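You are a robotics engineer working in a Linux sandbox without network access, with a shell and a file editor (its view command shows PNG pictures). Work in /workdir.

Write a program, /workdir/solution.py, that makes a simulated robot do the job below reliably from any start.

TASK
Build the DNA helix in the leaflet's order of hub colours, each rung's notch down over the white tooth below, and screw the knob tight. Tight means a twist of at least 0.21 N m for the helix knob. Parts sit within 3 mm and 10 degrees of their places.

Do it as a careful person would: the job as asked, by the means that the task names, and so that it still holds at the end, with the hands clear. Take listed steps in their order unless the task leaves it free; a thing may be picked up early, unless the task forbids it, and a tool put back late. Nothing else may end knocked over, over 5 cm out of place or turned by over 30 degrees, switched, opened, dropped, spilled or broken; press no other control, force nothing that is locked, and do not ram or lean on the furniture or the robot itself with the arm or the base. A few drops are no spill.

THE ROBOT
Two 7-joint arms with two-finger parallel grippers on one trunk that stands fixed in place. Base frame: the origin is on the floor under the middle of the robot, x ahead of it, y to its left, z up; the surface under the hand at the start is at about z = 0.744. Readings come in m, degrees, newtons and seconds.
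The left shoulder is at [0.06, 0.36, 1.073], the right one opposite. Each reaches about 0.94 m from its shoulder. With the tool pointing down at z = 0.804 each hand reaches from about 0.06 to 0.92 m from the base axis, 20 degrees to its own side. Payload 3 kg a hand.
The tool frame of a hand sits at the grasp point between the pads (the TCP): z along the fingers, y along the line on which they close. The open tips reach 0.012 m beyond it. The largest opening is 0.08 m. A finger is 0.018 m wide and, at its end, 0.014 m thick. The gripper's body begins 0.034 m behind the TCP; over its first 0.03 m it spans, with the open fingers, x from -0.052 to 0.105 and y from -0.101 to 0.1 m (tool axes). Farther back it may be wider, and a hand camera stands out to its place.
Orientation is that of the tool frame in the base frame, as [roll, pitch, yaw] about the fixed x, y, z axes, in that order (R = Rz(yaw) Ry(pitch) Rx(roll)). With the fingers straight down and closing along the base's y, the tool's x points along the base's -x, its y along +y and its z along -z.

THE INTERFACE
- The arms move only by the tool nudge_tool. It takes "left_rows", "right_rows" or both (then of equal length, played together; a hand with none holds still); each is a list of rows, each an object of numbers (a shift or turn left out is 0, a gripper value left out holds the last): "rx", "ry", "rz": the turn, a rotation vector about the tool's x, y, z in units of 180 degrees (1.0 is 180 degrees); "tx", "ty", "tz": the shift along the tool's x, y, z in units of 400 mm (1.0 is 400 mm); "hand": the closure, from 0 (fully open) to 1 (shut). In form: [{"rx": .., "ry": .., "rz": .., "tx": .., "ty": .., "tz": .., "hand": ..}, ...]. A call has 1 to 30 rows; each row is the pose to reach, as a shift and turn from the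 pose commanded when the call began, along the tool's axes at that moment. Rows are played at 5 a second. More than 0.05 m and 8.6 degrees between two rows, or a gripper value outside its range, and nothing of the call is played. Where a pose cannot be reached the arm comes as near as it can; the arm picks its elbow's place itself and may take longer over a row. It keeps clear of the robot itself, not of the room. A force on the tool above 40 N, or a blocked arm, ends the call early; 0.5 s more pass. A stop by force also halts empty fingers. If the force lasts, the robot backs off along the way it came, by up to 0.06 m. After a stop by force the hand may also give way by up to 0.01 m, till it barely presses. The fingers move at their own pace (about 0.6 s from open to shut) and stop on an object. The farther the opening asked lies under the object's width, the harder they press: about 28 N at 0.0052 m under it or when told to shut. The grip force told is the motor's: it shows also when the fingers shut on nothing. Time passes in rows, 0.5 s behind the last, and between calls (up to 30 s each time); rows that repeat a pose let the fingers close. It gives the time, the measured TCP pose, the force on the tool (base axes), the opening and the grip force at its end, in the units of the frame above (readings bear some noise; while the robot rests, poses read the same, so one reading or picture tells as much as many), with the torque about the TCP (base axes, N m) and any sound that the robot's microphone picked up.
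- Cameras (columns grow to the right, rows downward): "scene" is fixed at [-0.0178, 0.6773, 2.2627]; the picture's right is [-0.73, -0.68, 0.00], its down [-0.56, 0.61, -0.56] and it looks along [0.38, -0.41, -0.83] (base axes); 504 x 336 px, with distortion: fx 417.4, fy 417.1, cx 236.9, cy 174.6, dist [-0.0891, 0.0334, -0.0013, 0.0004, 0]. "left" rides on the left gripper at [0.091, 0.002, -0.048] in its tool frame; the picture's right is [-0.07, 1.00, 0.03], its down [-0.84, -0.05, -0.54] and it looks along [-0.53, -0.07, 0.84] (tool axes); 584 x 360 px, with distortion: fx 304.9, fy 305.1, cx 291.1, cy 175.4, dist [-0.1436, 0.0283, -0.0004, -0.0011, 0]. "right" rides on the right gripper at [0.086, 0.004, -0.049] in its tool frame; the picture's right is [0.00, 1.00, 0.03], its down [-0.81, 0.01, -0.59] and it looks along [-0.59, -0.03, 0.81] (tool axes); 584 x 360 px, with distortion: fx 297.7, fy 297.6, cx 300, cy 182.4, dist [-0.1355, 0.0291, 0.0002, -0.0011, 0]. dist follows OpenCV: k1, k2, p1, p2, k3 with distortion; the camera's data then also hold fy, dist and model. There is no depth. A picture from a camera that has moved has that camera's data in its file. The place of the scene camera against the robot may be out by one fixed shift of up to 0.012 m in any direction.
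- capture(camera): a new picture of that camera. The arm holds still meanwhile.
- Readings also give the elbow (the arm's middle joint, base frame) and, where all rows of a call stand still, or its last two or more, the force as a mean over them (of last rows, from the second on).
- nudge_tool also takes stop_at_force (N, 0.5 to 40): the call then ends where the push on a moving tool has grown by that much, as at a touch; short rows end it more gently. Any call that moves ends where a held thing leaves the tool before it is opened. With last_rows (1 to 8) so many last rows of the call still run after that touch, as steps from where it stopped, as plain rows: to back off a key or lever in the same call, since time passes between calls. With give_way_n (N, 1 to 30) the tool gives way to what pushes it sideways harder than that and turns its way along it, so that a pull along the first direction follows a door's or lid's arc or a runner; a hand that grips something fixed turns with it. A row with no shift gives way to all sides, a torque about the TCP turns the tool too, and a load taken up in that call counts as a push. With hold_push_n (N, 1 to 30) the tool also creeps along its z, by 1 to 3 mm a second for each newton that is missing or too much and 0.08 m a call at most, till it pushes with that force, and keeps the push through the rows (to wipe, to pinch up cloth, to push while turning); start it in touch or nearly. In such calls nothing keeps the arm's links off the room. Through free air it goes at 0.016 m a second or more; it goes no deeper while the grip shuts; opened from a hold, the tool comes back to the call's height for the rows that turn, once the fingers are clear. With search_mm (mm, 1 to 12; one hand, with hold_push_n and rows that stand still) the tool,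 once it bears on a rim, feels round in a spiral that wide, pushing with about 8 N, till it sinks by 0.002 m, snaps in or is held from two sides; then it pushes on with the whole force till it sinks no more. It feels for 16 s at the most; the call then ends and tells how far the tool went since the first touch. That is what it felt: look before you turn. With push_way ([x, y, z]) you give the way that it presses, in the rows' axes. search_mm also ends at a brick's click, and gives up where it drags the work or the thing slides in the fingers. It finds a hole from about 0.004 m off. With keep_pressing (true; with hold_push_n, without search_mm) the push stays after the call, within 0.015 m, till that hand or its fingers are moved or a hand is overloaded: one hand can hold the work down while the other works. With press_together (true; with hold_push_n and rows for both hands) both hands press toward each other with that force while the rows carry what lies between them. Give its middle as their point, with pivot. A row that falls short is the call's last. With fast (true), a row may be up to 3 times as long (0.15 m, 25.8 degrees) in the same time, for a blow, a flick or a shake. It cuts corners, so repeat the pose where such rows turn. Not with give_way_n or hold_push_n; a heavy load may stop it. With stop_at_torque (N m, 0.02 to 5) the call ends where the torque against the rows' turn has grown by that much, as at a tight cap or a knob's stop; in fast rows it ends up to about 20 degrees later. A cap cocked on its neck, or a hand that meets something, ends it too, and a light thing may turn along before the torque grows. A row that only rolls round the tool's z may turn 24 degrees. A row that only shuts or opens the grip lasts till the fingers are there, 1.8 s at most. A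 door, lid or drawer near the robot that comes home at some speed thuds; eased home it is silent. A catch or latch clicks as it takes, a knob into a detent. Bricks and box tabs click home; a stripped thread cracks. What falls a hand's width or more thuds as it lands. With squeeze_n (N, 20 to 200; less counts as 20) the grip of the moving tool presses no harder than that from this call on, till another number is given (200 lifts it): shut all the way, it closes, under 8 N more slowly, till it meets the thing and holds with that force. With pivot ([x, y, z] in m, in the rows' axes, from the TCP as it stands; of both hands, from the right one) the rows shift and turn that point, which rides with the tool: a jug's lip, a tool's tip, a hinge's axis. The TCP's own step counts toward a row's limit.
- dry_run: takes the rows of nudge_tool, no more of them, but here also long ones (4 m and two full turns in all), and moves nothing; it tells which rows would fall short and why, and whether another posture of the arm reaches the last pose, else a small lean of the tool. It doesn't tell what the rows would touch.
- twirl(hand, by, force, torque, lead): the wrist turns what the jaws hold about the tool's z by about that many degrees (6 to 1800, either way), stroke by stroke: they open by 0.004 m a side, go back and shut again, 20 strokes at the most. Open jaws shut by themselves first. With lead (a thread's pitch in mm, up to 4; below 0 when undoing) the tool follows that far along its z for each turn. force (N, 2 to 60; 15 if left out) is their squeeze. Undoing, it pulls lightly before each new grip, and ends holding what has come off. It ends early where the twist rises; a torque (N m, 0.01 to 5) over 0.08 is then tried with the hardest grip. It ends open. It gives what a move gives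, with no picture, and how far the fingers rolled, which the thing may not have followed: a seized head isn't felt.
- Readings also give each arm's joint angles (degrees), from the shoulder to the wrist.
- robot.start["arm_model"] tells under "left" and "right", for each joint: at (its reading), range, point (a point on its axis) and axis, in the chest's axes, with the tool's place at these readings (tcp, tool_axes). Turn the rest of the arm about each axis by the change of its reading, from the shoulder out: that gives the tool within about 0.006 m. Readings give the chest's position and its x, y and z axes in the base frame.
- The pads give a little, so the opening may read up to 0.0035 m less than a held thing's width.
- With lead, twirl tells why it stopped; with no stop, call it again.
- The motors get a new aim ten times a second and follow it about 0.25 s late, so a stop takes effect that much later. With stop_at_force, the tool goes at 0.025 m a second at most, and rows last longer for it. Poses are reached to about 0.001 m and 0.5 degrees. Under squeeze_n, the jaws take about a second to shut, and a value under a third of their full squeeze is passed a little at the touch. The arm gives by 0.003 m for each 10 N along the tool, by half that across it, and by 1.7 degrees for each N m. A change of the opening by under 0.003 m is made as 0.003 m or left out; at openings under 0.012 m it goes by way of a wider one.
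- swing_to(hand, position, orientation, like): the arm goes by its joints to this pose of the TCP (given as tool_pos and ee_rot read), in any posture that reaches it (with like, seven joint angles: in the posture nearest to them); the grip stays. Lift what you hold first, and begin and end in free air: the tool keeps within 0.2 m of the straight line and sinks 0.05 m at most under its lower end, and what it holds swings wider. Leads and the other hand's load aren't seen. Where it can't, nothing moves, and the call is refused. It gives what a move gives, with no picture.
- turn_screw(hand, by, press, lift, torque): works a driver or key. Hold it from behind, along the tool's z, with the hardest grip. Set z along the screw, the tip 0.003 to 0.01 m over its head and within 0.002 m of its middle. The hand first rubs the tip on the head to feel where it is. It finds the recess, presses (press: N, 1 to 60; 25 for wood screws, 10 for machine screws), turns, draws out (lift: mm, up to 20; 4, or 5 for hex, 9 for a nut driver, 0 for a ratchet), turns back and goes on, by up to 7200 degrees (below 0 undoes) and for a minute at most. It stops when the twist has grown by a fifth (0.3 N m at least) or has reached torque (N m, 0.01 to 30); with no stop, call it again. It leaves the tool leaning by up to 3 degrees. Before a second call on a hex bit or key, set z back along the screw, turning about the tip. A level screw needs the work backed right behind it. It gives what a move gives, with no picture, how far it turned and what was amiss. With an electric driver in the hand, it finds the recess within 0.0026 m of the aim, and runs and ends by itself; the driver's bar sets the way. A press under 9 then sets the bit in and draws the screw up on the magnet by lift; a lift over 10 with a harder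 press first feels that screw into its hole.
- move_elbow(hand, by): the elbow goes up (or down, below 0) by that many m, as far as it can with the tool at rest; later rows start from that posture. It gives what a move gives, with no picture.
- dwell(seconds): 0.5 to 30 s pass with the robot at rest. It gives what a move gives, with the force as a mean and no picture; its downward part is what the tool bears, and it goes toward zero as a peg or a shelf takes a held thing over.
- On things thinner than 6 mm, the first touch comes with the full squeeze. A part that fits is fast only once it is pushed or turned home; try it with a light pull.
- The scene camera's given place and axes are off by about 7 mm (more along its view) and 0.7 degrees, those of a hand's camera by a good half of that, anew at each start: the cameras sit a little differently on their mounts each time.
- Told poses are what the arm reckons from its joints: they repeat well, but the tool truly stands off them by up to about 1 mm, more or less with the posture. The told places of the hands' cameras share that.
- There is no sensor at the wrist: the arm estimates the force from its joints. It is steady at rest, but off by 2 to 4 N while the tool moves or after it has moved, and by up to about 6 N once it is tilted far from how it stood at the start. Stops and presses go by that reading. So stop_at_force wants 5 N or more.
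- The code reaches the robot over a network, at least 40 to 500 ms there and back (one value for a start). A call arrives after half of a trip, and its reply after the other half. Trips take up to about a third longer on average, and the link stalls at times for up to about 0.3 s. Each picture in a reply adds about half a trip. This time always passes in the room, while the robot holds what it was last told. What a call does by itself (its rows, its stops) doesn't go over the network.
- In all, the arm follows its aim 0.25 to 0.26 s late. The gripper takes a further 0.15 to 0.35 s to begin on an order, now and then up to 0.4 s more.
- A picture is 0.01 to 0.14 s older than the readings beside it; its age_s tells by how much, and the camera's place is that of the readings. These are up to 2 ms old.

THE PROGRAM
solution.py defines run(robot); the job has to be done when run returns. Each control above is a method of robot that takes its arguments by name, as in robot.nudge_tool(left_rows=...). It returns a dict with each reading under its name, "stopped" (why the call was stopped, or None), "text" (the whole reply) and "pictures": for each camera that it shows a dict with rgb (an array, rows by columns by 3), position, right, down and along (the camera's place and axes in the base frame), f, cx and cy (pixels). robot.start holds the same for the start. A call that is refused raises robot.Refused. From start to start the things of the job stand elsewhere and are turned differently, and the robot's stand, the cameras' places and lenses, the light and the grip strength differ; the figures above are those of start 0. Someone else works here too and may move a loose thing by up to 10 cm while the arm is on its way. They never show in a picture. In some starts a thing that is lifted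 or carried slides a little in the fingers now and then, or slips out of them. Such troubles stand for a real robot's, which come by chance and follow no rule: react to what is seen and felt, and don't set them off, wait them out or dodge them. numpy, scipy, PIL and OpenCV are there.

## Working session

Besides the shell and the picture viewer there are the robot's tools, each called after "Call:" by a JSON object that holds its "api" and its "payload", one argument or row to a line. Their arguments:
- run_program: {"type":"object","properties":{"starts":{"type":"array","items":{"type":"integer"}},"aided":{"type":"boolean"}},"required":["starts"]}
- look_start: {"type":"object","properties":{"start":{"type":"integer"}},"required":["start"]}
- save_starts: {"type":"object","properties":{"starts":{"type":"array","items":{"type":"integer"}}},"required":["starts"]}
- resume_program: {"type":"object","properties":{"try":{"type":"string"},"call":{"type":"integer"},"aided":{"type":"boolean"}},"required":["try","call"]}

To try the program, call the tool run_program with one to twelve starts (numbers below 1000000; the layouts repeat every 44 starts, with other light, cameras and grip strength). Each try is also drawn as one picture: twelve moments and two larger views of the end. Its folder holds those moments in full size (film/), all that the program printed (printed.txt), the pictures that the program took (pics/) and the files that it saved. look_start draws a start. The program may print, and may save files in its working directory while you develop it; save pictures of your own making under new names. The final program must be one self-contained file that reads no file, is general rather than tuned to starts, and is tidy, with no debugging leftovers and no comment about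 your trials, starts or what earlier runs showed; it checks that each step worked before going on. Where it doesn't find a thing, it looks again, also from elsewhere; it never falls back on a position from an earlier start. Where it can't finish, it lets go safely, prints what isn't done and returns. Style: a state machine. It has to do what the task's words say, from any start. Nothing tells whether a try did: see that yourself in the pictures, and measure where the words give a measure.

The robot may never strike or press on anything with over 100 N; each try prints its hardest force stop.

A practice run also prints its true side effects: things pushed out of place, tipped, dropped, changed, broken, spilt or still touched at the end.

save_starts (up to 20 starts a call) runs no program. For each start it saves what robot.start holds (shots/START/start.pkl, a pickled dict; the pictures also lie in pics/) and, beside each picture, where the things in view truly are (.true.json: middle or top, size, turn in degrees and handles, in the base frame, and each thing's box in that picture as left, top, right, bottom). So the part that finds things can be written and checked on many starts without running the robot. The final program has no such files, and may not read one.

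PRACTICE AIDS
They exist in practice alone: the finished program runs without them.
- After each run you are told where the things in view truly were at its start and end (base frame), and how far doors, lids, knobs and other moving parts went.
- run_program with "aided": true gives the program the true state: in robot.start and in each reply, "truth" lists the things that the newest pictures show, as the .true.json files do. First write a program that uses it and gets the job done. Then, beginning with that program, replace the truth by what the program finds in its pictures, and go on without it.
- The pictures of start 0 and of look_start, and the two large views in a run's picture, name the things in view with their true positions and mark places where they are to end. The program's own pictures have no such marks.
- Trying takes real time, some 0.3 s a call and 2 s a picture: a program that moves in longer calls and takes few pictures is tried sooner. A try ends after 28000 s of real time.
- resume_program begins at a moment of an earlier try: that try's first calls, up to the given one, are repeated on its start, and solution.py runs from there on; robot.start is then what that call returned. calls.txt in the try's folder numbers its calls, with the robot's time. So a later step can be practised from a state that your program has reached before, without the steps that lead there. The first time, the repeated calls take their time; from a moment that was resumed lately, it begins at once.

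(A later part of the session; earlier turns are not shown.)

```bash
cd /workdir && cat src/p3_motion.py
```

```text
# ---------------------------------------------------------------------------- the room
class Trouble(Exception):
    """A step did not work."""


def cloud(xs, ys, zs, pad):
    return [(*point, pad) for point in product(xs, ys, zs)]


@lru_cache
def hand_cloud(opening):
    """Points of the hand in the tool's frame, each with the room that it wants around it.
    Only the first TIP_POINTS may come near the floor."""
    def fingers(xs, depths, zs, pad):
        return cloud(xs, np.outer((-1, 1), opening / 2 + np.array(depths)).ravel(), zs, pad)

    return np.array(
        fingers(np.linspace(-0.009, 0.009, 5), np.linspace(0, 0.014, 4), (0.012, 0.006, 0), 0.001)
        + fingers((-0.009, 0, 0.009), (0, 0.009, 0.018), (-0.008, -0.016), 0.002)
        + fingers((-0.01, 0.01), (0, 0.013, 0.026), (-0.028,), 0.004)
        + cloud((-0.022, 0, 0.022), np.linspace(-0.09, 0.09, 11), (-0.044, -0.07, -0.1), 0.012)
        + cloud((-0.046,), (-0.01, 0, 0.01), (-0.05, -0.075), 0.008)
        + cloud((0.079,), (-0.016, -0.005, 0.005, 0.016), (-0.034,), 0.004)
        + cloud((0.092,), (-0.016, -0.005, 0.005, 0.016), (-0.047,), 0.004)
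        + cloud((0.105,), (-0.016, -0.005, 0.005, 0.016), (-0.06,), 0.004)
        + [(0.075, 0, -0.07, 0.018), (0.05, 0, -0.09, 0.018),
           (0, 0, -0.14, 0.06), (0, 0, -0.21, 0.075)])


TIP_POINTS = 120
RUNG_CLOUD = np.array(cloud(np.linspace(-0.05, 0.05, 7), (-0.011, 0.011), (0.008,), 0.008))
KNOB_CLOUD = np.array([(0.0, 0.0, 0.012, 0.016)])
Solid = namedtuple("Solid", "frame half rounding")


def post(foot, radius, height):
    return Solid(placed(foot), (radius, radius, height), radius)


def rung_solids(rung):
    frame = rung.frame
    return [post(rung.p, HUB_RADIUS, HUB_HEIGHT + TOOTH_HEIGHT),
            Solid(frame, (CAP_ORBIT, 0.006, 0.012), 0.0),
            *(Solid(frame @ placed((side * CAP_ORBIT, 0.0, 0.0)), (0.005, CAP_HALF, 0.015), 0.003)
              for side in (-1, 1))]


def tray_solids(tray):
    long, wide = TRAY_HALF
    walls = [((side * (long - TRAY_WALL / 2), 0.0, 0.0), (TRAY_WALL / 2, wide, TRAY_RIM))
             for side in (-1, 1)]
    walls += [((0.0, side * (wide - TRAY_WALL / 2), 0.0), (long, TRAY_WALL / 2, TRAY_RIM))
              for side in (-1, 1)]
    return [Solid(tray.frame @ placed(middle), half, 0.0) for middle, half in walls]


class Obstacles:
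    """Boxes with rounded upright edges, over a floor."""

    def __init__(self, solids, floor):
        self.floor = floor
        self.axes = np.array([solid.frame.R for solid in solids])
        self.middles = np.array([solid.frame.p for solid in solids])
        self.halves = np.array([solid.half for solid in solids])
        self.roundings = np.array([solid.rounding for solid in solids])

    def distance(self, points):
        """From each point to the nearest box."""
        middle = points.mean(axis=0)
        spans = np.linalg.norm(self.halves, axis=1) + np.linalg.norm(points - middle, axis=1).max()
        near = np.linalg.norm(self.middles - middle, axis=1) < spans + 0.1
        rounding = self.roundings[near, None]
        out = np.abs((points - self.middles[near, None]) @ self.axes[near]) - self.halves[near, None]
        x, y, z = out[..., 0] + rounding, out[..., 1] + rounding, out[..., 2]
        level = np.hypot(np.maximum(x, 0), np.maximum(y, 0)) - rounding
        return np.hypot(np.maximum(level, 0), np.maximum(z, 0)).min(axis=0, initial=0.1)

    def clearance(self, pose, opening, load=None):
        """The room that the hand and its load (a cloud in the tool's frame) have to spare."""
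        hand = hand_cloud(round(opening, 3))
        spots = hand if load is None else np.vstack([hand, load])
        points = pose.frame(spots[:, :3])
        over_floor = (points[:, 2] - self.floor - spots[:, 3])[TIP_POINTS:len(hand)]
        return min(np.min(self.distance(points) - spots[:, 3]), over_floor.min())


@dataclass
class Room:
    """What is known of the table and the things on it. The stack holds the rungs that are set;
    rod_taken says that one more part is, or may be, on the rod."""
    table: float = 0.744
    stand: Thing = None
    sheet: Frame = None
    knob: Thing = None
    trays: list = field(default_factory=list)
    rungs: list = field(default_factory=list)
    stack: list = field(default_factory=list)
    rod_taken: bool = False

    def patch(self):
        """The middle and the half sizes of the part of the table that the arms can reach."""
        return np.array([0.65, -0.08, self.table]), 0.33, 0.66

    def ground(self, p):
        """The point of the table or of a tray's floor under p."""
        inside = any(np.all(np.abs(tray.frame.inverse()(p)[:2]) < TRAY_HALF) for tray in self.trays)
        return np.array([p[0], p[1], self.table + TRAY_FLOOR * inside])

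    def seat(self, level):
        """The point on the rod's axis where the rung of this level rests."""
        return self.stand.p + UP * (COLLAR_TOP + HUB_HEIGHT * level)

    def stack_top(self):
        return COLLAR_TOP + HUB_HEIGHT * len(self.stack) + 0.025 * self.rod_taken

    def is_free(self, p, margin):
        """Whether p lies off the stand and this far from the middle lines of the known rungs."""
        spines = [rung.frame(np.linspace((-0.04, 0, 0), (0.04, 0, 0), 9)) for rung in self.rungs]
        return (gap(p, self.stand.p) > BASE_RADIUS
                and all(gap(p, point) > margin for spine in spines for point in spine))

    def add(self, thing):
        if thing.colour:
            self.rungs.append(thing)
        else:
            self.knob = thing

    def remove(self, thing):
        if thing.colour:
            self.rungs.remove(thing)
        else:
            self.knob = None

    def screens(self):
        """What stands up from the table and may hide, or be mistaken for, a loose thing."""
        parts = []
        if self.sheet:
            sheet = block((0.0,), np.linspace(-0.5, 0.5, 9) * SHEET_WIDTH, np.linspace(-0.28, 0.01, 7))
            parts += moved([sheet], self.sheet @ placed(np.zeros(3), 0.0, SHEET_LEAN))
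        if self.stack or self.rod_taken:
            parts += moved([drum(RUNG_HALF, COLLAR_TOP, self.stack_top())], self.stand.frame)
        return parts

    def obstacles(self, without=None):
        """All that the hands must keep off, but for one thing. Of the stand, the base and the
        bare rod always count."""
        if self.stand is None:
            everything = Solid(placed((0.8, 0.0, self.table)), (0.4, 1.0, 0.28), 0.0)
            return Obstacles([everything], self.table)
        # Until the leaflet is found, all the room behind the stand counts as taken.
        sheet = self.sheet or placed(self.stand.p + (0.2, 0.0, HEADER_HEIGHT))
        width = SHEET_WIDTH / 2 + 0.015 if self.sheet else 0.6
        slope = sheet @ placed(np.zeros(3), 0.0, SHEET_LEAN) @ placed((0.094, 0.0, -0.175))
        solids = [Solid(slope, (0.1, width, 0.2), 0.0),
                  Solid(sheet @ placed((0.33, 0.0, 0.0)), (0.3, 1.5, 1.5), 0.0),
                  post(self.stand.p, BASE_RADIUS + 0.002, 0.017)]
        if without is self.stand:
            solids.append(post(self.stand.p, ROD_RADIUS, ROD_TOP))
        else:
            solids += [post(self.stand.p, HUB_RADIUS, COLLAR_TOP + TOOTH_HEIGHT),
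                       post(self.stand.p, 0.012, ROD_TOP + 0.003)]
        if without is not self.stand and (self.stack or self.rod_taken):
            solids.append(post(self.stand.p, RUNG_HALF + 0.003, self.stack_top()))
        if self.knob not in (None, without):
            solids.append(post(self.knob.p, KNOB_RADIUS + 0.001, KNOB_HEIGHT))
        solids += [solid for rung in self.rungs if rung is not without
                   for solid in rung_solids(rung)]
        solids += [solid for tray in self.trays for solid in tray_solids(tray)]
        return Obstacles(solids, self.table + 0.002)


# ---------------------------------------------------------------------------- grips
@dataclass(frozen=True, eq=False)
class Grip:
    """A way to hold a thing: the TCP's pose in the thing's frame, how wide the fingers come
    down, what the opening reads once they hold, and how much it is disliked."""
    local: Pose
    opening: float
    width: float
    cost: float = 0.0

    def on(self, thing):
        return Pose(thing.frame(self.local.p), thing.yaw + self.local.yaw, self.local.tilt)

    def load(self, thing):
        """The held thing's cloud in the tool's frame."""
        spots = RUNG_CLOUD if thing.colour else KNOB_CLOUD
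        return np.column_stack([self.local.frame.inverse()(spots[:, :3]), spots[:, 3]])


def pinch(spot, yaw, tilt, tips=0.0013):
    """The pose that has the fingers' lowest corners this high and their ends around the spot."""
    sine, cosine = np.sin(np.radians(tilt)), np.cos(np.radians(tilt))
    height = tips + 0.012 * cosine + 0.009 * abs(sine)
    return Pose(spot - heading(yaw) * 0.0095 * sine + UP * height, yaw, tilt)


# The rod passes the hand only if it holds a bar and leans well away from the hub.
THREADING_GRIPS = [Grip(pinch(-0.0312 * heading(yaw), yaw, 27.0), 0.026, 0.0114)
                   for yaw in (0.0, 180.0)]
SCREWING_GRIP = Grip(pinch(np.zeros(3), 0.0, 0.0, 0.0065), 0.05, 0.031)
TILTS = (0.0, 8.0, 14.0, 20.0, 27.0, -15.0, -27.0)


@lru_cache
def carrying_grips(is_rung):
    """Grips that will do to bring a thing to a better place, the best liked first."""
    grips = []
    if not is_rung:
        for tilt, tips, opening in product(TILTS, (0.0055, 0.0142), (0.05, 0.041)):
            cost = abs(tilt) / 30 + (opening < 0.05) / 2 + (tips > 0.01) * (1 + abs(tilt) / 10)
            grips.append(Grip(pinch(np.zeros(3), 0.0, tilt, tips), opening, 0.031, cost))
        return sorted(grips, key=lambda grip: grip.cost)
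    for side, yaw, tilt in product((-1, 1), (0.0, 180.0), TILTS):
        lean = abs(tilt) / 60
        for opening, aside, cost in ((0.028, 0, 0.0), (0.021, 0, 0.3), (0.018, 0, 0.7),
                                     (0.018, 0.001, 0.9), (0.018, -0.001, 0.9)):
            spot = np.array([side * 0.0312, aside, 0.0])
            grips.append(Grip(pinch(spot, yaw, tilt), opening, 0.0114, cost + lean))
        grips += [Grip(pinch(np.zeros(3), yaw + side * skew, tilt), 0.042, 0.031, 2.0 + lean)
                  for skew in (12.0, 28.0)]
        for end, (opening, cost) in product((1, -1), ((0.024, 1.0), (0.018, 1.4))):
            # A cap rises towards its anticlockwise end, which is the easier one to hold.
            spot = side * np.array([CAP_ORBIT - 0.0005, end * 0.018, 0.0])
            grips.append(Grip(pinch(spot, yaw + 90.0, tilt), opening, 0.008,
                              cost + lean + (end < 0) * (1.2 + 6 * lean)))
    return sorted(grips, key=lambda grip: grip.cost)


# ---------------------------------------------------------------------------- the arms
OPEN = 0.08


class Arm:
    """One arm with its hand and camera. The readings are shared with the other arm."""

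    def __init__(self, robot, readings, side):
        self.robot, self.readings, self.side = robot, readings, side
        self.sign = 1 if side == "left" else -1
        self.shoulder = np.array([0.06, 0.36 * self.sign, readings["chest position"][2]])
        self.aim = Pose(np.zeros(3), 0.0)
        self.resume()
        self.opening = OPEN
        self.held = self.grip = None
        picture = robot.capture(camera=side)["pictures"][side]
        self.mount = self.tool().inverse() @ told_frame(picture)
        self.cast = np.ones(3)
        self.fix = placed(np.zeros(3))

    def reading(self, name):
        return np.array(self.readings[f"{self.side}_{name}"], float)

    def call(self, control, **arguments):
        """Runs a control, keeps its readings, and tells why it stopped, if it did."""
        try:
            reply = getattr(self.robot, control)(**arguments)
        except self.robot.Refused as refusal:
            raise Trouble(f"the {self.side} arm refused {control}: {refusal}") from refusal
        self.readings.update(reply)
        return reply["stopped"]

    def tool(self):
        return placed(self.reading("tool_pos"), *self.reading("ee_rot")[::-1])

    def resume(self):
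        """Takes the measured pose as the commanded one."""
        self.aim = Pose.of(self.tool(), self.aim.yaw)

    def miss(self, pose):
        """How far the tool is off this pose, a degree counting as 1.5 mm."""
        error = pose.frame.inverse() @ self.tool()
        return max(np.linalg.norm(error.p),
                   0.0015 * np.degrees(Rotation.from_matrix(error.R).magnitude()))

    # ---- reach
    def wrist(self, pose):
        along = pose.frame.R[:, 2]
        flange = pose.p - 0.207 * along
        inward = self.shoulder - flange
        return flange + 0.088 * unit(inward - along * (inward @ along))

    def twist(self, pose):
        """How far the last joint is from the middle of its travel."""
        return pose.yaw - bearing(pose.p - self.shoulder) + 45.0 * self.sign

    def spare_reach(self, pose):
        stretch = np.linalg.norm(self.wrist(pose) - self.shoulder)
        return min(0.717 - stretch, stretch - 0.25)

    def reaches(self, pose, spare=0.0):
        return abs(self.twist(pose)) < 135.0 and self.spare_reach(pose) >= spare

    def unwound(self, pose):
        """The same pose with its yaw counted so that the last joint can follow."""
        twist = self.twist(pose)
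        return replace(pose, yaw=pose.yaw + wrap(twist) - twist)

    def bulk(self, pose):
        """Middles and radii of balls that cover the hand and the forearm."""
        balls = np.array([(0, -0.06, -0.07, 0.055), (0, 0, -0.07, 0.06), (0, 0.06, -0.07, 0.055),
                          (0, -0.035, -0.01, 0.035), (0, 0.035, -0.01, 0.035),
                          (0.085, 0, -0.055, 0.035), (0, 0, -0.14, 0.06), (0, 0, -0.22, 0.07)])
        wrist = self.wrist(pose)
        way = unit(wrist - self.shoulder)
        stretch = min(np.linalg.norm(wrist - self.shoulder), 0.719)
        along = (stretch ** 2 + 0.327 ** 2 - 0.393 ** 2) / (2 * stretch)
        rise = np.sqrt(max(0.327 ** 2 - along ** 2, 0.0))
        elbow = self.shoulder + way * along + unit(UP - way * way[2]) * rise
        return (np.vstack([pose.frame(balls[:, :3]), np.linspace(wrist, elbow, 5)]),
                np.append(balls[:, 3], np.full(5, 0.08)))

    def apart(self, pose, other, other_pose=None):
        """The gap between this arm at that pose and the other arm."""
        mine, my_radii = self.bulk(pose)
        theirs, their_radii = other.bulk(other_pose or other.aim)
        return np.min(np.linalg.norm(mine[:, None] - theirs, axis=2) - my_radii[:, None] - their_radii)

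    # ---- moving
    def play(self, poses, closure=None, **options):
        """Plays poses as rows, and tells why the robot stopped, if it did."""
        for first in range(0, len(poses), 30):
            rows = []
            for pose in poses[first:first + 30]:
                step = self.aim.frame.inverse() @ pose.frame
                turn = Rotation.from_matrix(step.R).as_rotvec() / np.pi
                rows.append(dict(zip(("tx", "ty", "tz", "rx", "ry", "rz"),
                                     map(float, (*step.p / 0.4, *turn)))))
                if closure is not None:
                    rows[-1]["hand"] = closure
            stopped = self.call("nudge_tool", **{f"{self.side}_rows": rows}, **options)
            self.aim = poses[first + len(rows) - 1]
            if stopped:
                self.resume()
                return stopped
        return None

    def move(self, *goals, step=0.04, within=0.004):
        """Goes through free air by way of these poses, and makes sure that it arrives."""
        for _ in range(3):
            poses = [self.aim]
            for goal in goals:
                poses += poses[-1].towards(goal, step, 7.5)
            stopped = self.play(poses[1:] + poses[-1:])
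            if stopped:
                raise Trouble(f"the {self.side} arm was stopped: {stopped}")
            if self.miss(goals[-1]) > within:
                self.play([self.aim] * 2)
            if self.miss(goals[-1]) <= within:
                return
            self.raise_elbow()
            self.resume()
            goals = goals[-1:]
        if self.miss(goals[-1]) > within + 0.002:
            raise Trouble(f"the {self.side} arm does not get to {goals[-1].p.round(3)}")

    def raise_elbow(self):
        """Left to itself, the elbow wanders aside move by move, till a joint meets its stop."""
        if abs(self.reading("joint angles")[2]) > 28.0:
            self.call("move_elbow", hand=self.side, by=0.3)

    def untangle(self):
        """Swings a wound-up arm back into a plain posture. This needs room all round the hand."""
        joints = self.reading("joint angles")
        if max(abs(joints[2]), abs(joints[4])) > 60.0:
            turn = -self.sign * bearing(self.aim.p - self.shoulder)
            self.call("swing_to", hand=self.side, position=self.reading("tool_pos").tolist(),
                      orientation=self.reading("ee_rot").tolist(),
                      like=[turn, -30.0, 0.0, 150.0, 0.0, 60.0, turn])
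            self.resume()

    def feel_to(self, goal, step=0.003, force=8.0):
        """Creeps to the goal. False if something is in the way. The force reading wanders, so
        a stop counts only if the hand gets no farther when it tries again."""
        for _ in range(6):
            before = self.aim.p
            if not self.play(self.aim.towards(goal, step, 1.5) + [goal], stop_at_force=force):
                return True
            if np.linalg.norm(self.aim.p - before) < 0.002:
                break
            step = min(step, 0.001)
        return False

    def spread(self, opening):
        """Sets the fingers to this opening; 0 grips. Returns what the opening then reads."""
        self.opening = opening
        self.play([self.aim], closure=1.0 - opening / OPEN)
        self.play([self.aim], closure=1.0 - opening / OPEN)
        return float(self.reading("opening"))

    def holds(self):
        return self.held is not None and abs(self.reading("opening") - self.grip.width) < 0.0035

    def held_frame(self):
        return self.tool() @ self.grip.local.frame.inverse()

    def load(self):
        return None if self.held is None else self.grip.load(self.held)

    # ---- seeing
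    def facing(self, target, distance, yaw, tilt):
        """The pose from which the camera has the target a little short of its picture's middle."""
        axes = Pose(np.zeros(3), yaw, tilt).frame.R
        sight = axes @ self.mount.R @ unit(np.array([0.0, -0.05, 1.0]))
        return self.unwound(Pose(target - sight * distance - axes @ self.mount.p, yaw, tilt))

    def fingers(self, margin):
        return moved(finger_parts(float(self.reading("opening")), margin), self.tool())

    def snap(self):
        """A picture, with the fingers' places in it."""
        self.play([self.aim])
        picture = self.robot.capture(camera=self.side)["pictures"][self.side]
        return picture, self.fingers(0.006)

    def develop(self, shot, screens=()):
        picture, fingers = shot
        return View(picture, told_frame(picture) @ self.fix, self.cast, [*fingers, *screens])

    def view(self, screens=()):
        return self.develop(self.snap(), screens)
```

```bash
cd /workdir && sed -n 1,400p src/p4_job.py
```

```text
# ---------------------------------------------------------------------------- moving about
ABOVE = 0.05
MARGINS = (0.0013, 0.0003, -0.001)


class Crew:
    """The two arms in the room: routes, viewpoints, picking up and putting down."""

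    def __init__(self, robot):
        readings = dict(robot.start)
        self.arms = [Arm(robot, readings, side) for side in ("left", "right")]
        self.room = Room()

    def other(self, arm):
        return self.arms[arm is self.arms[0]]

    def nearest_first(self, p):
        return sorted(self.arms, key=lambda arm: gap(arm.shoulder, p))

    def forward(self):
        """The bearing from the table's front edge to its back."""
        return bearing(self.room.sheet.R[:, 0]) if self.room.sheet else 0.0

    def bare_spots(self):
        """Places on the table in front of the stand, the freest first."""
        front = placed(self.room.stand.p, self.forward())
        spots = [front((-depth, side, 0.0)) for depth in (0.17, 0.2, 0.23)
                 for side in np.arange(-0.2, 0.21, 0.05)]
        obstacles = self.room.obstacles()

        def merit(spot):
            room = obstacles.distance(np.array([spot, spot + UP * 0.01])).min()
            farthest = max(gap(spot, arm.shoulder) for arm in self.arms)
            return 4 * room - gap(spot, front.p) - 3 * max(farthest - 0.68, 0.0)

        return sorted(spots, key=merit, reverse=True)

    def route(self, arm, goal):
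        """The cheapest free way to the goal by way of a few raised poses; None if there is none.
        With a load, height costs more."""
        obstacles, start, load = self.room.obstacles(), arm.aim, arm.load()
        ends = min(obstacles.clearance(pose, arm.opening, load) for pose in (start, goal))
        wanted = min(0.015, ends - 0.001)
        apart = min(0.04, arm.apart(start, self.other(arm)) - 0.002)
        front = self.room.stand.p - heading(self.forward()) * 0.22 if self.room.stand else goal.p
        vias = [start, goal, Pose(front, (start.yaw + goal.yaw) / 2, (start.tilt + goal.tilt) / 2)]
        vias += [pose.shifted(unit(arm.shoulder - pose.p) * 0.12) for pose in (start, goal)]
        nodes = [goal] + [via.at_height(self.room.table + height) for via in vias
                          for height in (0.07, 0.14, 0.25, 0.33)]

        def passable(pose):
            return (arm.reaches(pose, -0.004) and arm.apart(pose, self.other(arm)) >= apart
                    and obstacles.clearance(pose, arm.opening, load) >= wanted)

        queue, done, serial = [(0.0, 0, 0.0, [start])], set(), count(1)
        while queue:
            _, _, cost, path = heappop(queue)
            here = path[-1]
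            if here in done or len(path) > 1 and not all(map(passable, path[-2].towards(here, 0.015, 7))):
                continue
            if here is goal:
                return path[1:]
            done.add(here)
            for node in nodes:
                height = (here.p[2] + node.p[2]) / 2 - self.room.table
                more = cost + 0.02 + np.linalg.norm(node.p - here.p) * (1 + 10 * height * arm.holds())
                heappush(queue, (more + np.linalg.norm(goal.p - node.p), next(serial), more,
                                 path + [node]))
        return None

    def travel(self, arm, goal, within=0.004):
        other = self.other(arm)
        if other.held is None and arm.held is None and arm.apart(goal, other) < 0.08:
            self.park(other)
        path = self.route(arm, goal)
        if path is None and other.held is None:
            self.park(other)
            path = self.route(arm, goal)
        if path is None:
            raise Trouble(f"no free way for the {arm.side} hand")
        arm.move(*path, step=0.04 if arm.held is None else 0.025, within=within)
        arm.raise_elbow()

    def park(self, arm):
        goal = Pose(np.array([0.38, 0.45 * arm.sign, self.room.table + 0.33]), 0.0)
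        if arm.miss(goal) > 0.02:
            path = self.route(arm, goal)
            if path is None:
                raise Trouble(f"no free way back for the {arm.side} hand")
            arm.move(*path, within=0.01)
            arm.raise_elbow()
            arm.untangle()

    def vantages(self, arm, target, stances):
        """Yields those of the stances (distance, yaw, tilt) that the arm can take, as poses
        from which nothing stands before the target."""
        obstacles = self.room.obstacles()
        for distance, yaw, tilt in stances:
            pose = arm.facing(target, distance, yaw, tilt)
            eye = pose.frame(arm.mount.p)
            sight = np.linspace(eye, target + unit(eye - target) * 0.09, 25)
            if (arm.reaches(pose, 0.01) and abs(eye[1] - self.room.stand.p[1]) < 0.52
                    and obstacles.clearance(pose, OPEN) > 0.02
                    and obstacles.distance(sight).min() > 0.004):
                yield pose

    def look(self, arm, target, distances, turn=0.0, tilts=(0.0, 12.0, 25.0)):
        """Takes the camera to a good place, looking about this far round from straight out
        of the shoulder, and returns its shot; None if there is no such place."""
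        yaw = bearing(target - arm.shoulder) + turn
        stances = [(distance, yaw + more, tilt) for more in (0, -20, 20) for distance in distances
                   for tilt in tilts]
        pose = next(self.vantages(arm, target, stances), None)
        if pose is None:
            return None
        self.travel(arm, pose)
        self.open_hand(arm)
        return arm.snap()

    def open_hand(self, arm):
        if arm.opening != OPEN:
            arm.spread(OPEN)

    def can_grip(self, arm, grip, thing, obstacles, margin=MARGINS[0]):
        """Whether the hand can come straight down to this grip, and go up again."""
        pose = arm.unwound(grip.on(thing))
        return (arm.reaches(pose, 0.002)
                and all(obstacles.clearance(pose.shifted(UP * rise), grip.opening) > margin
                        for rise in (0.0, 0.012, 0.025, ABOVE)))

    def pick_up(self, arm, grip, thing):
        """Grips the thing and lifts it. False if it is no longer where it was seen."""
        pose = arm.unwound(grip.on(thing))
        arm.spread(grip.opening)
        self.travel(arm, pose.shifted(UP * ABOVE), within=0.001)
        fit = fit_thing([arm.view()], parts_of(thing), thing.frame, flat_spread(0.003, 3.0))
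        if fit.seen > 40 and (fit.support < 0.25 or gap(fit.frame.p, thing.p) > 0.005):
            return False
        arm.move(pose.shifted(UP * 0.026), within=0.001)
        if arm.feel_to(pose) or arm.aim.p[2] - pose.p[2] < 0.0025:
            arm.spread(0.0)
            arm.held, arm.grip = thing, grip
        if not arm.holds():
            self.let_go(arm, grip.opening)
            return False
        self.room.remove(thing)
        arm.move(arm.aim.shifted(UP * ABOVE), step=0.012)
        self.check_hold(arm)
        return True

    def check_hold(self, arm):
        if not arm.holds():
            raise Trouble(f"the {arm.side} hand lost its load")

    def let_go(self, arm, opening):
        arm.spread(opening)
        arm.held = arm.grip = None
        arm.move(arm.aim.shifted(UP * ABOVE), step=0.012)

    def can_lay(self, arm, grip, thing, obstacles):
        outline = thing.frame((RUNG_CLOUD if thing.colour else KNOB_CLOUD)[:, :3])
        return obstacles.distance(outline).min() > 0.028 and self.can_grip(arm, grip, thing, obstacles)

    def put_down(self, arm, target):
        """Lays the held thing down as the target says."""
        pose = arm.unwound(arm.grip.on(target))
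        self.travel(arm, pose.shifted(UP * ABOVE))
        self.check_hold(arm)
        arm.move(pose.shifted(UP * 0.015), step=0.012)
        arm.feel_to(pose, step=0.0015, force=6.0)
        self.let_go(arm, arm.grip.opening)
        self.room.add(target)

    def layings(self, arm, grip, colour, obstacles):
        """Yields ways for a thing to lie on the bare table that suit this grip, the best first."""
        for spot, turn in product(self.bare_spots()[:9], (0, -25, 25, -50, 50)):
            target = Thing(spot, bearing(spot - arm.shoulder) + turn - grip.local.yaw, colour)
            if self.can_lay(arm, grip, target, obstacles):
                yield target

    def rise(self, arm):
        """Takes the hand straight up till it and its load are clear of everything. A load that
        has caught on something is let down again and left there."""
        obstacles, start = self.room.obstacles(), arm.aim
        for rise in np.arange(0.0, 0.3, 0.01):
            pose = start.shifted(UP * rise)
            if obstacles.clearance(pose, arm.opening, arm.load()) > 0.012:
                break
        free = arm.feel_to(pose, step=0.005) and arm.reading("wrist_force")[2] > -9.0
        if arm.held and not free:
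            arm.feel_to(start)
            self.let_go(arm, arm.grip.opening)

    def empty_hands(self):
        """Gets both hands clear, and lays what they hold on the table."""
        for arm in self.arms:
            arm.resume()
            if arm.held and not arm.holds():
                arm.spread(arm.grip.opening)
                arm.held = arm.grip = None
            self.rise(arm)
        for arm in self.arms:
            if arm.held:
                self.park(self.other(arm))
                target = next(self.layings(arm, arm.grip, arm.held.colour, self.room.obstacles()), None)
                if target is None:
                    raise Trouble("there is no free place on the table")
                self.put_down(arm, target)


# ---------------------------------------------------------------------------- the job
HOVER = 0.008
PROUD = 0.0017
TRUST = 0.7
WANTED_TWIST = 0.3
PATIENCE = 60
SEARCH = sorted(product(range(-3, 4), (0, -1, 1)), key=lambda step: step[0] ** 2 + 5 * step[1] ** 2)
CALIBRATION_STANCES = ((0.28, -70, -20.0), (0.28, -35, 15.0), (0.2, 0, -25.0), (0.26, 0, 22.0),
                       (0.2, 10, 0.0), (0.24, 45, -15.0), (0.2, 85, 5.0), (0.24, 120, -10.0))
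Plan = namedtuple("Plan", "cost arm grip thing target")


class State(Enum):
    SURVEY = auto()
    CALIBRATE = auto()
    READ = auto()
    MEASURE_STAND = auto()
    FETCH = auto()
    ALIGN = auto()
    THREAD = auto()
    CHECK_RUNG = auto()
    RESEAT = auto()
    RUN_DOWN = auto()
    TIGHTEN = auto()
    CHECK_KNOB = auto()
    RECOVER = auto()
    GIVE_UP = auto()
    DONE = auto()


class Job(Crew):
    """One method for each state; each returns the next state."""

    def __init__(self, robot):
        super().__init__(robot)
        self.calibrated = self.stand_measured = self.stand_yaw_known = self.led_home = False
        self.order = self.placer = self.goal = self.entry = self.misfit = None
        self.survey_shots = []
        self.knob_gap = self.twist = 0.0
        self.patience = PATIENCE

    def run(self, state=State.SURVEY):
        """Each step uses up patience, a trouble more of it; each part that is set renews it."""
        while state is not State.DONE:
            self.patience -= 1
            try:
                state = getattr(self, state.name.lower())()
            except Trouble as trouble:
                print(f"{state.name}: {trouble}")
                self.patience -= 4
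                state = State.RECOVER
            if self.patience <= 0 and state is not State.DONE:
                state = State.GIVE_UP

    # ---- looking round
    def survey(self):
        room, self.survey_shots = self.room, []
        for x, spread, yaw in ((0.6, 0.235, 0.0), (0.52, 0.15, 25.0), (0.66, 0.2, -20.0)):
            for arm in self.arms:
                for step, tilt in ((-0.04, -18.0), (0.04, -3.0)):
                    place = np.array([x + step, arm.sign * spread - 0.065, room.table + 0.375])
                    self.travel(arm, Pose(place, yaw * arm.sign, tilt))
                    self.open_hand(arm)
                    self.survey_shots.append((arm, arm.snap()))
            if self.take_stock(self.survey_shots):
                break
        if room.stand is None or not room.rungs + room.stack:
            raise Trouble("the kit is not to be seen")
        if not self.calibrated:
            return State.CALIBRATE
        if self.order is None:
            return State.READ
        if not self.stand_measured:
            return State.MEASURE_STAND
        return self.go_on()

    def go_on(self):
        """A part that is not on the table may be on the rod."""
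        room = self.room
        if len(room.rungs) + len(room.stack) < RUNG_COUNT:
            return State.CHECK_RUNG
        return State.CHECK_KNOB if len(room.stack) == RUNG_COUNT and not room.knob else State.FETCH

    def take_stock(self, shots):
        """Finds all things in these shots, and tells whether nothing is missing."""
        room, patch = self.room, self.room.patch()
        for arm in self.arms:
            arm.cast *= colour_cast([arm.develop(shot) for taker, shot in shots if taker is arm],
                                    level_grid(patch[0], 0.25, 0.4, 0.005))
        stands = find_discs([arm.develop(shot) for arm, shot in shots], patch[0], 0.12, 0.3,
                            BASE_PARTS)
        if not stands:
            return False
        if room.stand is None or gap(stands[0], room.stand.p) > 0.005:
            room.stand = Thing(stands[0], room.stand.yaw if room.stand else 0.0)
            self.stand_measured = False
        views = [arm.develop(shot, room.screens()) for arm, shot in shots]
        room.trays = find_trays(views, *patch)
        sightings = [(np.linalg.norm(rung.p - view.frame.p), rung) for view in views
                     for rung in find_rungs(view, *patch, room.ground)]
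        room.rungs, room.knob = [], None
        for _, rung in sorted(sightings, key=lambda sighting: sighting[0]):
            if room.is_free(rung.p, 0.028):
                room.rungs.append(rung)
        for place in find_discs(views, patch[0] + UP * TRAY_FLOOR / 2, *patch[1:], KNOB_PARTS):
            near = gap(place, room.stand.p) < 0.33 or any(gap(place, tray.p) < 0.27 for tray in room.trays)
            if room.knob is None and near and room.is_free(place, 0.025):
                room.knob = Thing(room.ground(place))
        if not self.calibrated:
            return len(room.rungs) >= RUNG_COUNT - 2 and len(room.trays) == 2
        parts = len(room.rungs) + len(room.stack) + bool(room.knob) + room.rod_taken
        return parts == RUNG_COUNT + 1 and len(room.trays) == 2

    def calibrate(self):
        """Feels the table's height, and finds how the cameras sit from views of the rungs."""
        room, shots = self.room, list(self.survey_shots)
        table = self.feel_table(self.nearest_first(room.stand.p)[0])
        for thing in [room.stand, *room.trays, *room.rungs]:
            thing.p[2] += table - room.table
        room.table = table
        for arm in self.arms:
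            nearest = sorted(room.rungs, key=lambda rung: gap(rung.p, arm.shoulder))[:3]
            middle = np.mean([rung.p for rung in nearest], axis=0)
            shots += [(arm, self.look(arm, middle, (distance, distance + 0.05, distance + 0.1),
                                      turn * arm.sign, (tilt, tilt / 2)))
                      for distance, turn, tilt in CALIBRATION_STANCES]
        for _ in range(2):
            views = [(self.arms.index(arm), arm.develop(shot)) for arm, shot in shots if shot]
            fixes = fit_mounts([(camera, view, rung) for camera, view in views
                                for rung in find_rungs(view, *room.patch(), room.ground)])
            if fixes is None:
                raise Trouble("the cameras' views do not agree")
            for arm, fix in zip(self.arms, fixes):
                arm.fix = arm.fix @ fix
        self.calibrated = True
        return State.SURVEY

    def feel_table(self, arm):
        spot = self.bare_spots()[0]
        pose = arm.unwound(Pose(spot + UP * 0.012, bearing(spot - arm.shoulder)))
        arm.spread(0.02)
        self.travel(arm, pose.shifted(UP * 0.04))
        for step in (0.002, 0.0006):
            if arm.feel_to(pose.shifted(-UP * 0.025), step, force=6.0):
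                raise Trouble("the table is not to be felt")
            height = arm.tool().p[2] - 0.012
            arm.move(arm.aim.shifted(UP * 0.005))
        arm.move(pose.shifted(UP * 0.06))
        return height

    def read(self):
        room = self.room
        counts = Counter(rung.colour for rung in room.rungs)
        if counts.total() != RUNG_COUNT:
            raise Trouble(f"{counts.total()} rungs are to be seen")
        target = room.stand.p + (0.3, 0.0, HEADER_HEIGHT)
        votes = Counter()
        for attempt, arm in enumerate(np.repeat(self.nearest_first(target), 5)):
            turn = (0, 8, -8, 16, -16)[attempt % 5] - bearing(target - arm.shoulder)
            nearest = 0.3 + 0.02 * (attempt % 3) if attempt else 0.42
            shot = self.look(arm, target, np.arange(nearest, 0.62, 0.025), turn + self.forward(),
                             (32.0, 26.0, 38.0))
            header = shot and find_header(arm.develop(shot), room.stand.p)
            if not header:
                continue
            target = header((0.0, -0.05, 0.0))
            reading = read_header(arm.develop(shot), header, counts)
            if reading:
                order, room.sheet = reading
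                target = room.sheet((0.0, -0.05, 0.0))
                votes[order] += 1
                if 2 * votes[order] - votes.total() >= 2:
                    self.order = order
                    print("The leaflet's order:", ", ".join(order))
                    return State.SURVEY
        raise Trouble("the leaflet is not to be read")

    def measure_stand(self):
        """Finds the rod's place and the way that the topmost tooth points."""
        room, level = self.room, len(self.room.stack)
        views = self.views_of(room.seat(level))
        fit = fit_outline(views, BASE_PARTS + ROD_PARTS, room.stand.frame, flat_spread(0.004, 0.0))
        if fit.support < 0.3:
            raise Trouble("the stand is not where it was")
        room.stand.p = fit.frame.p
        if level == RUNG_COUNT or self.stand_yaw_known and self.go_on() is State.CHECK_RUNG:
            yaw = room.stand.yaw
        elif level == 0:
```

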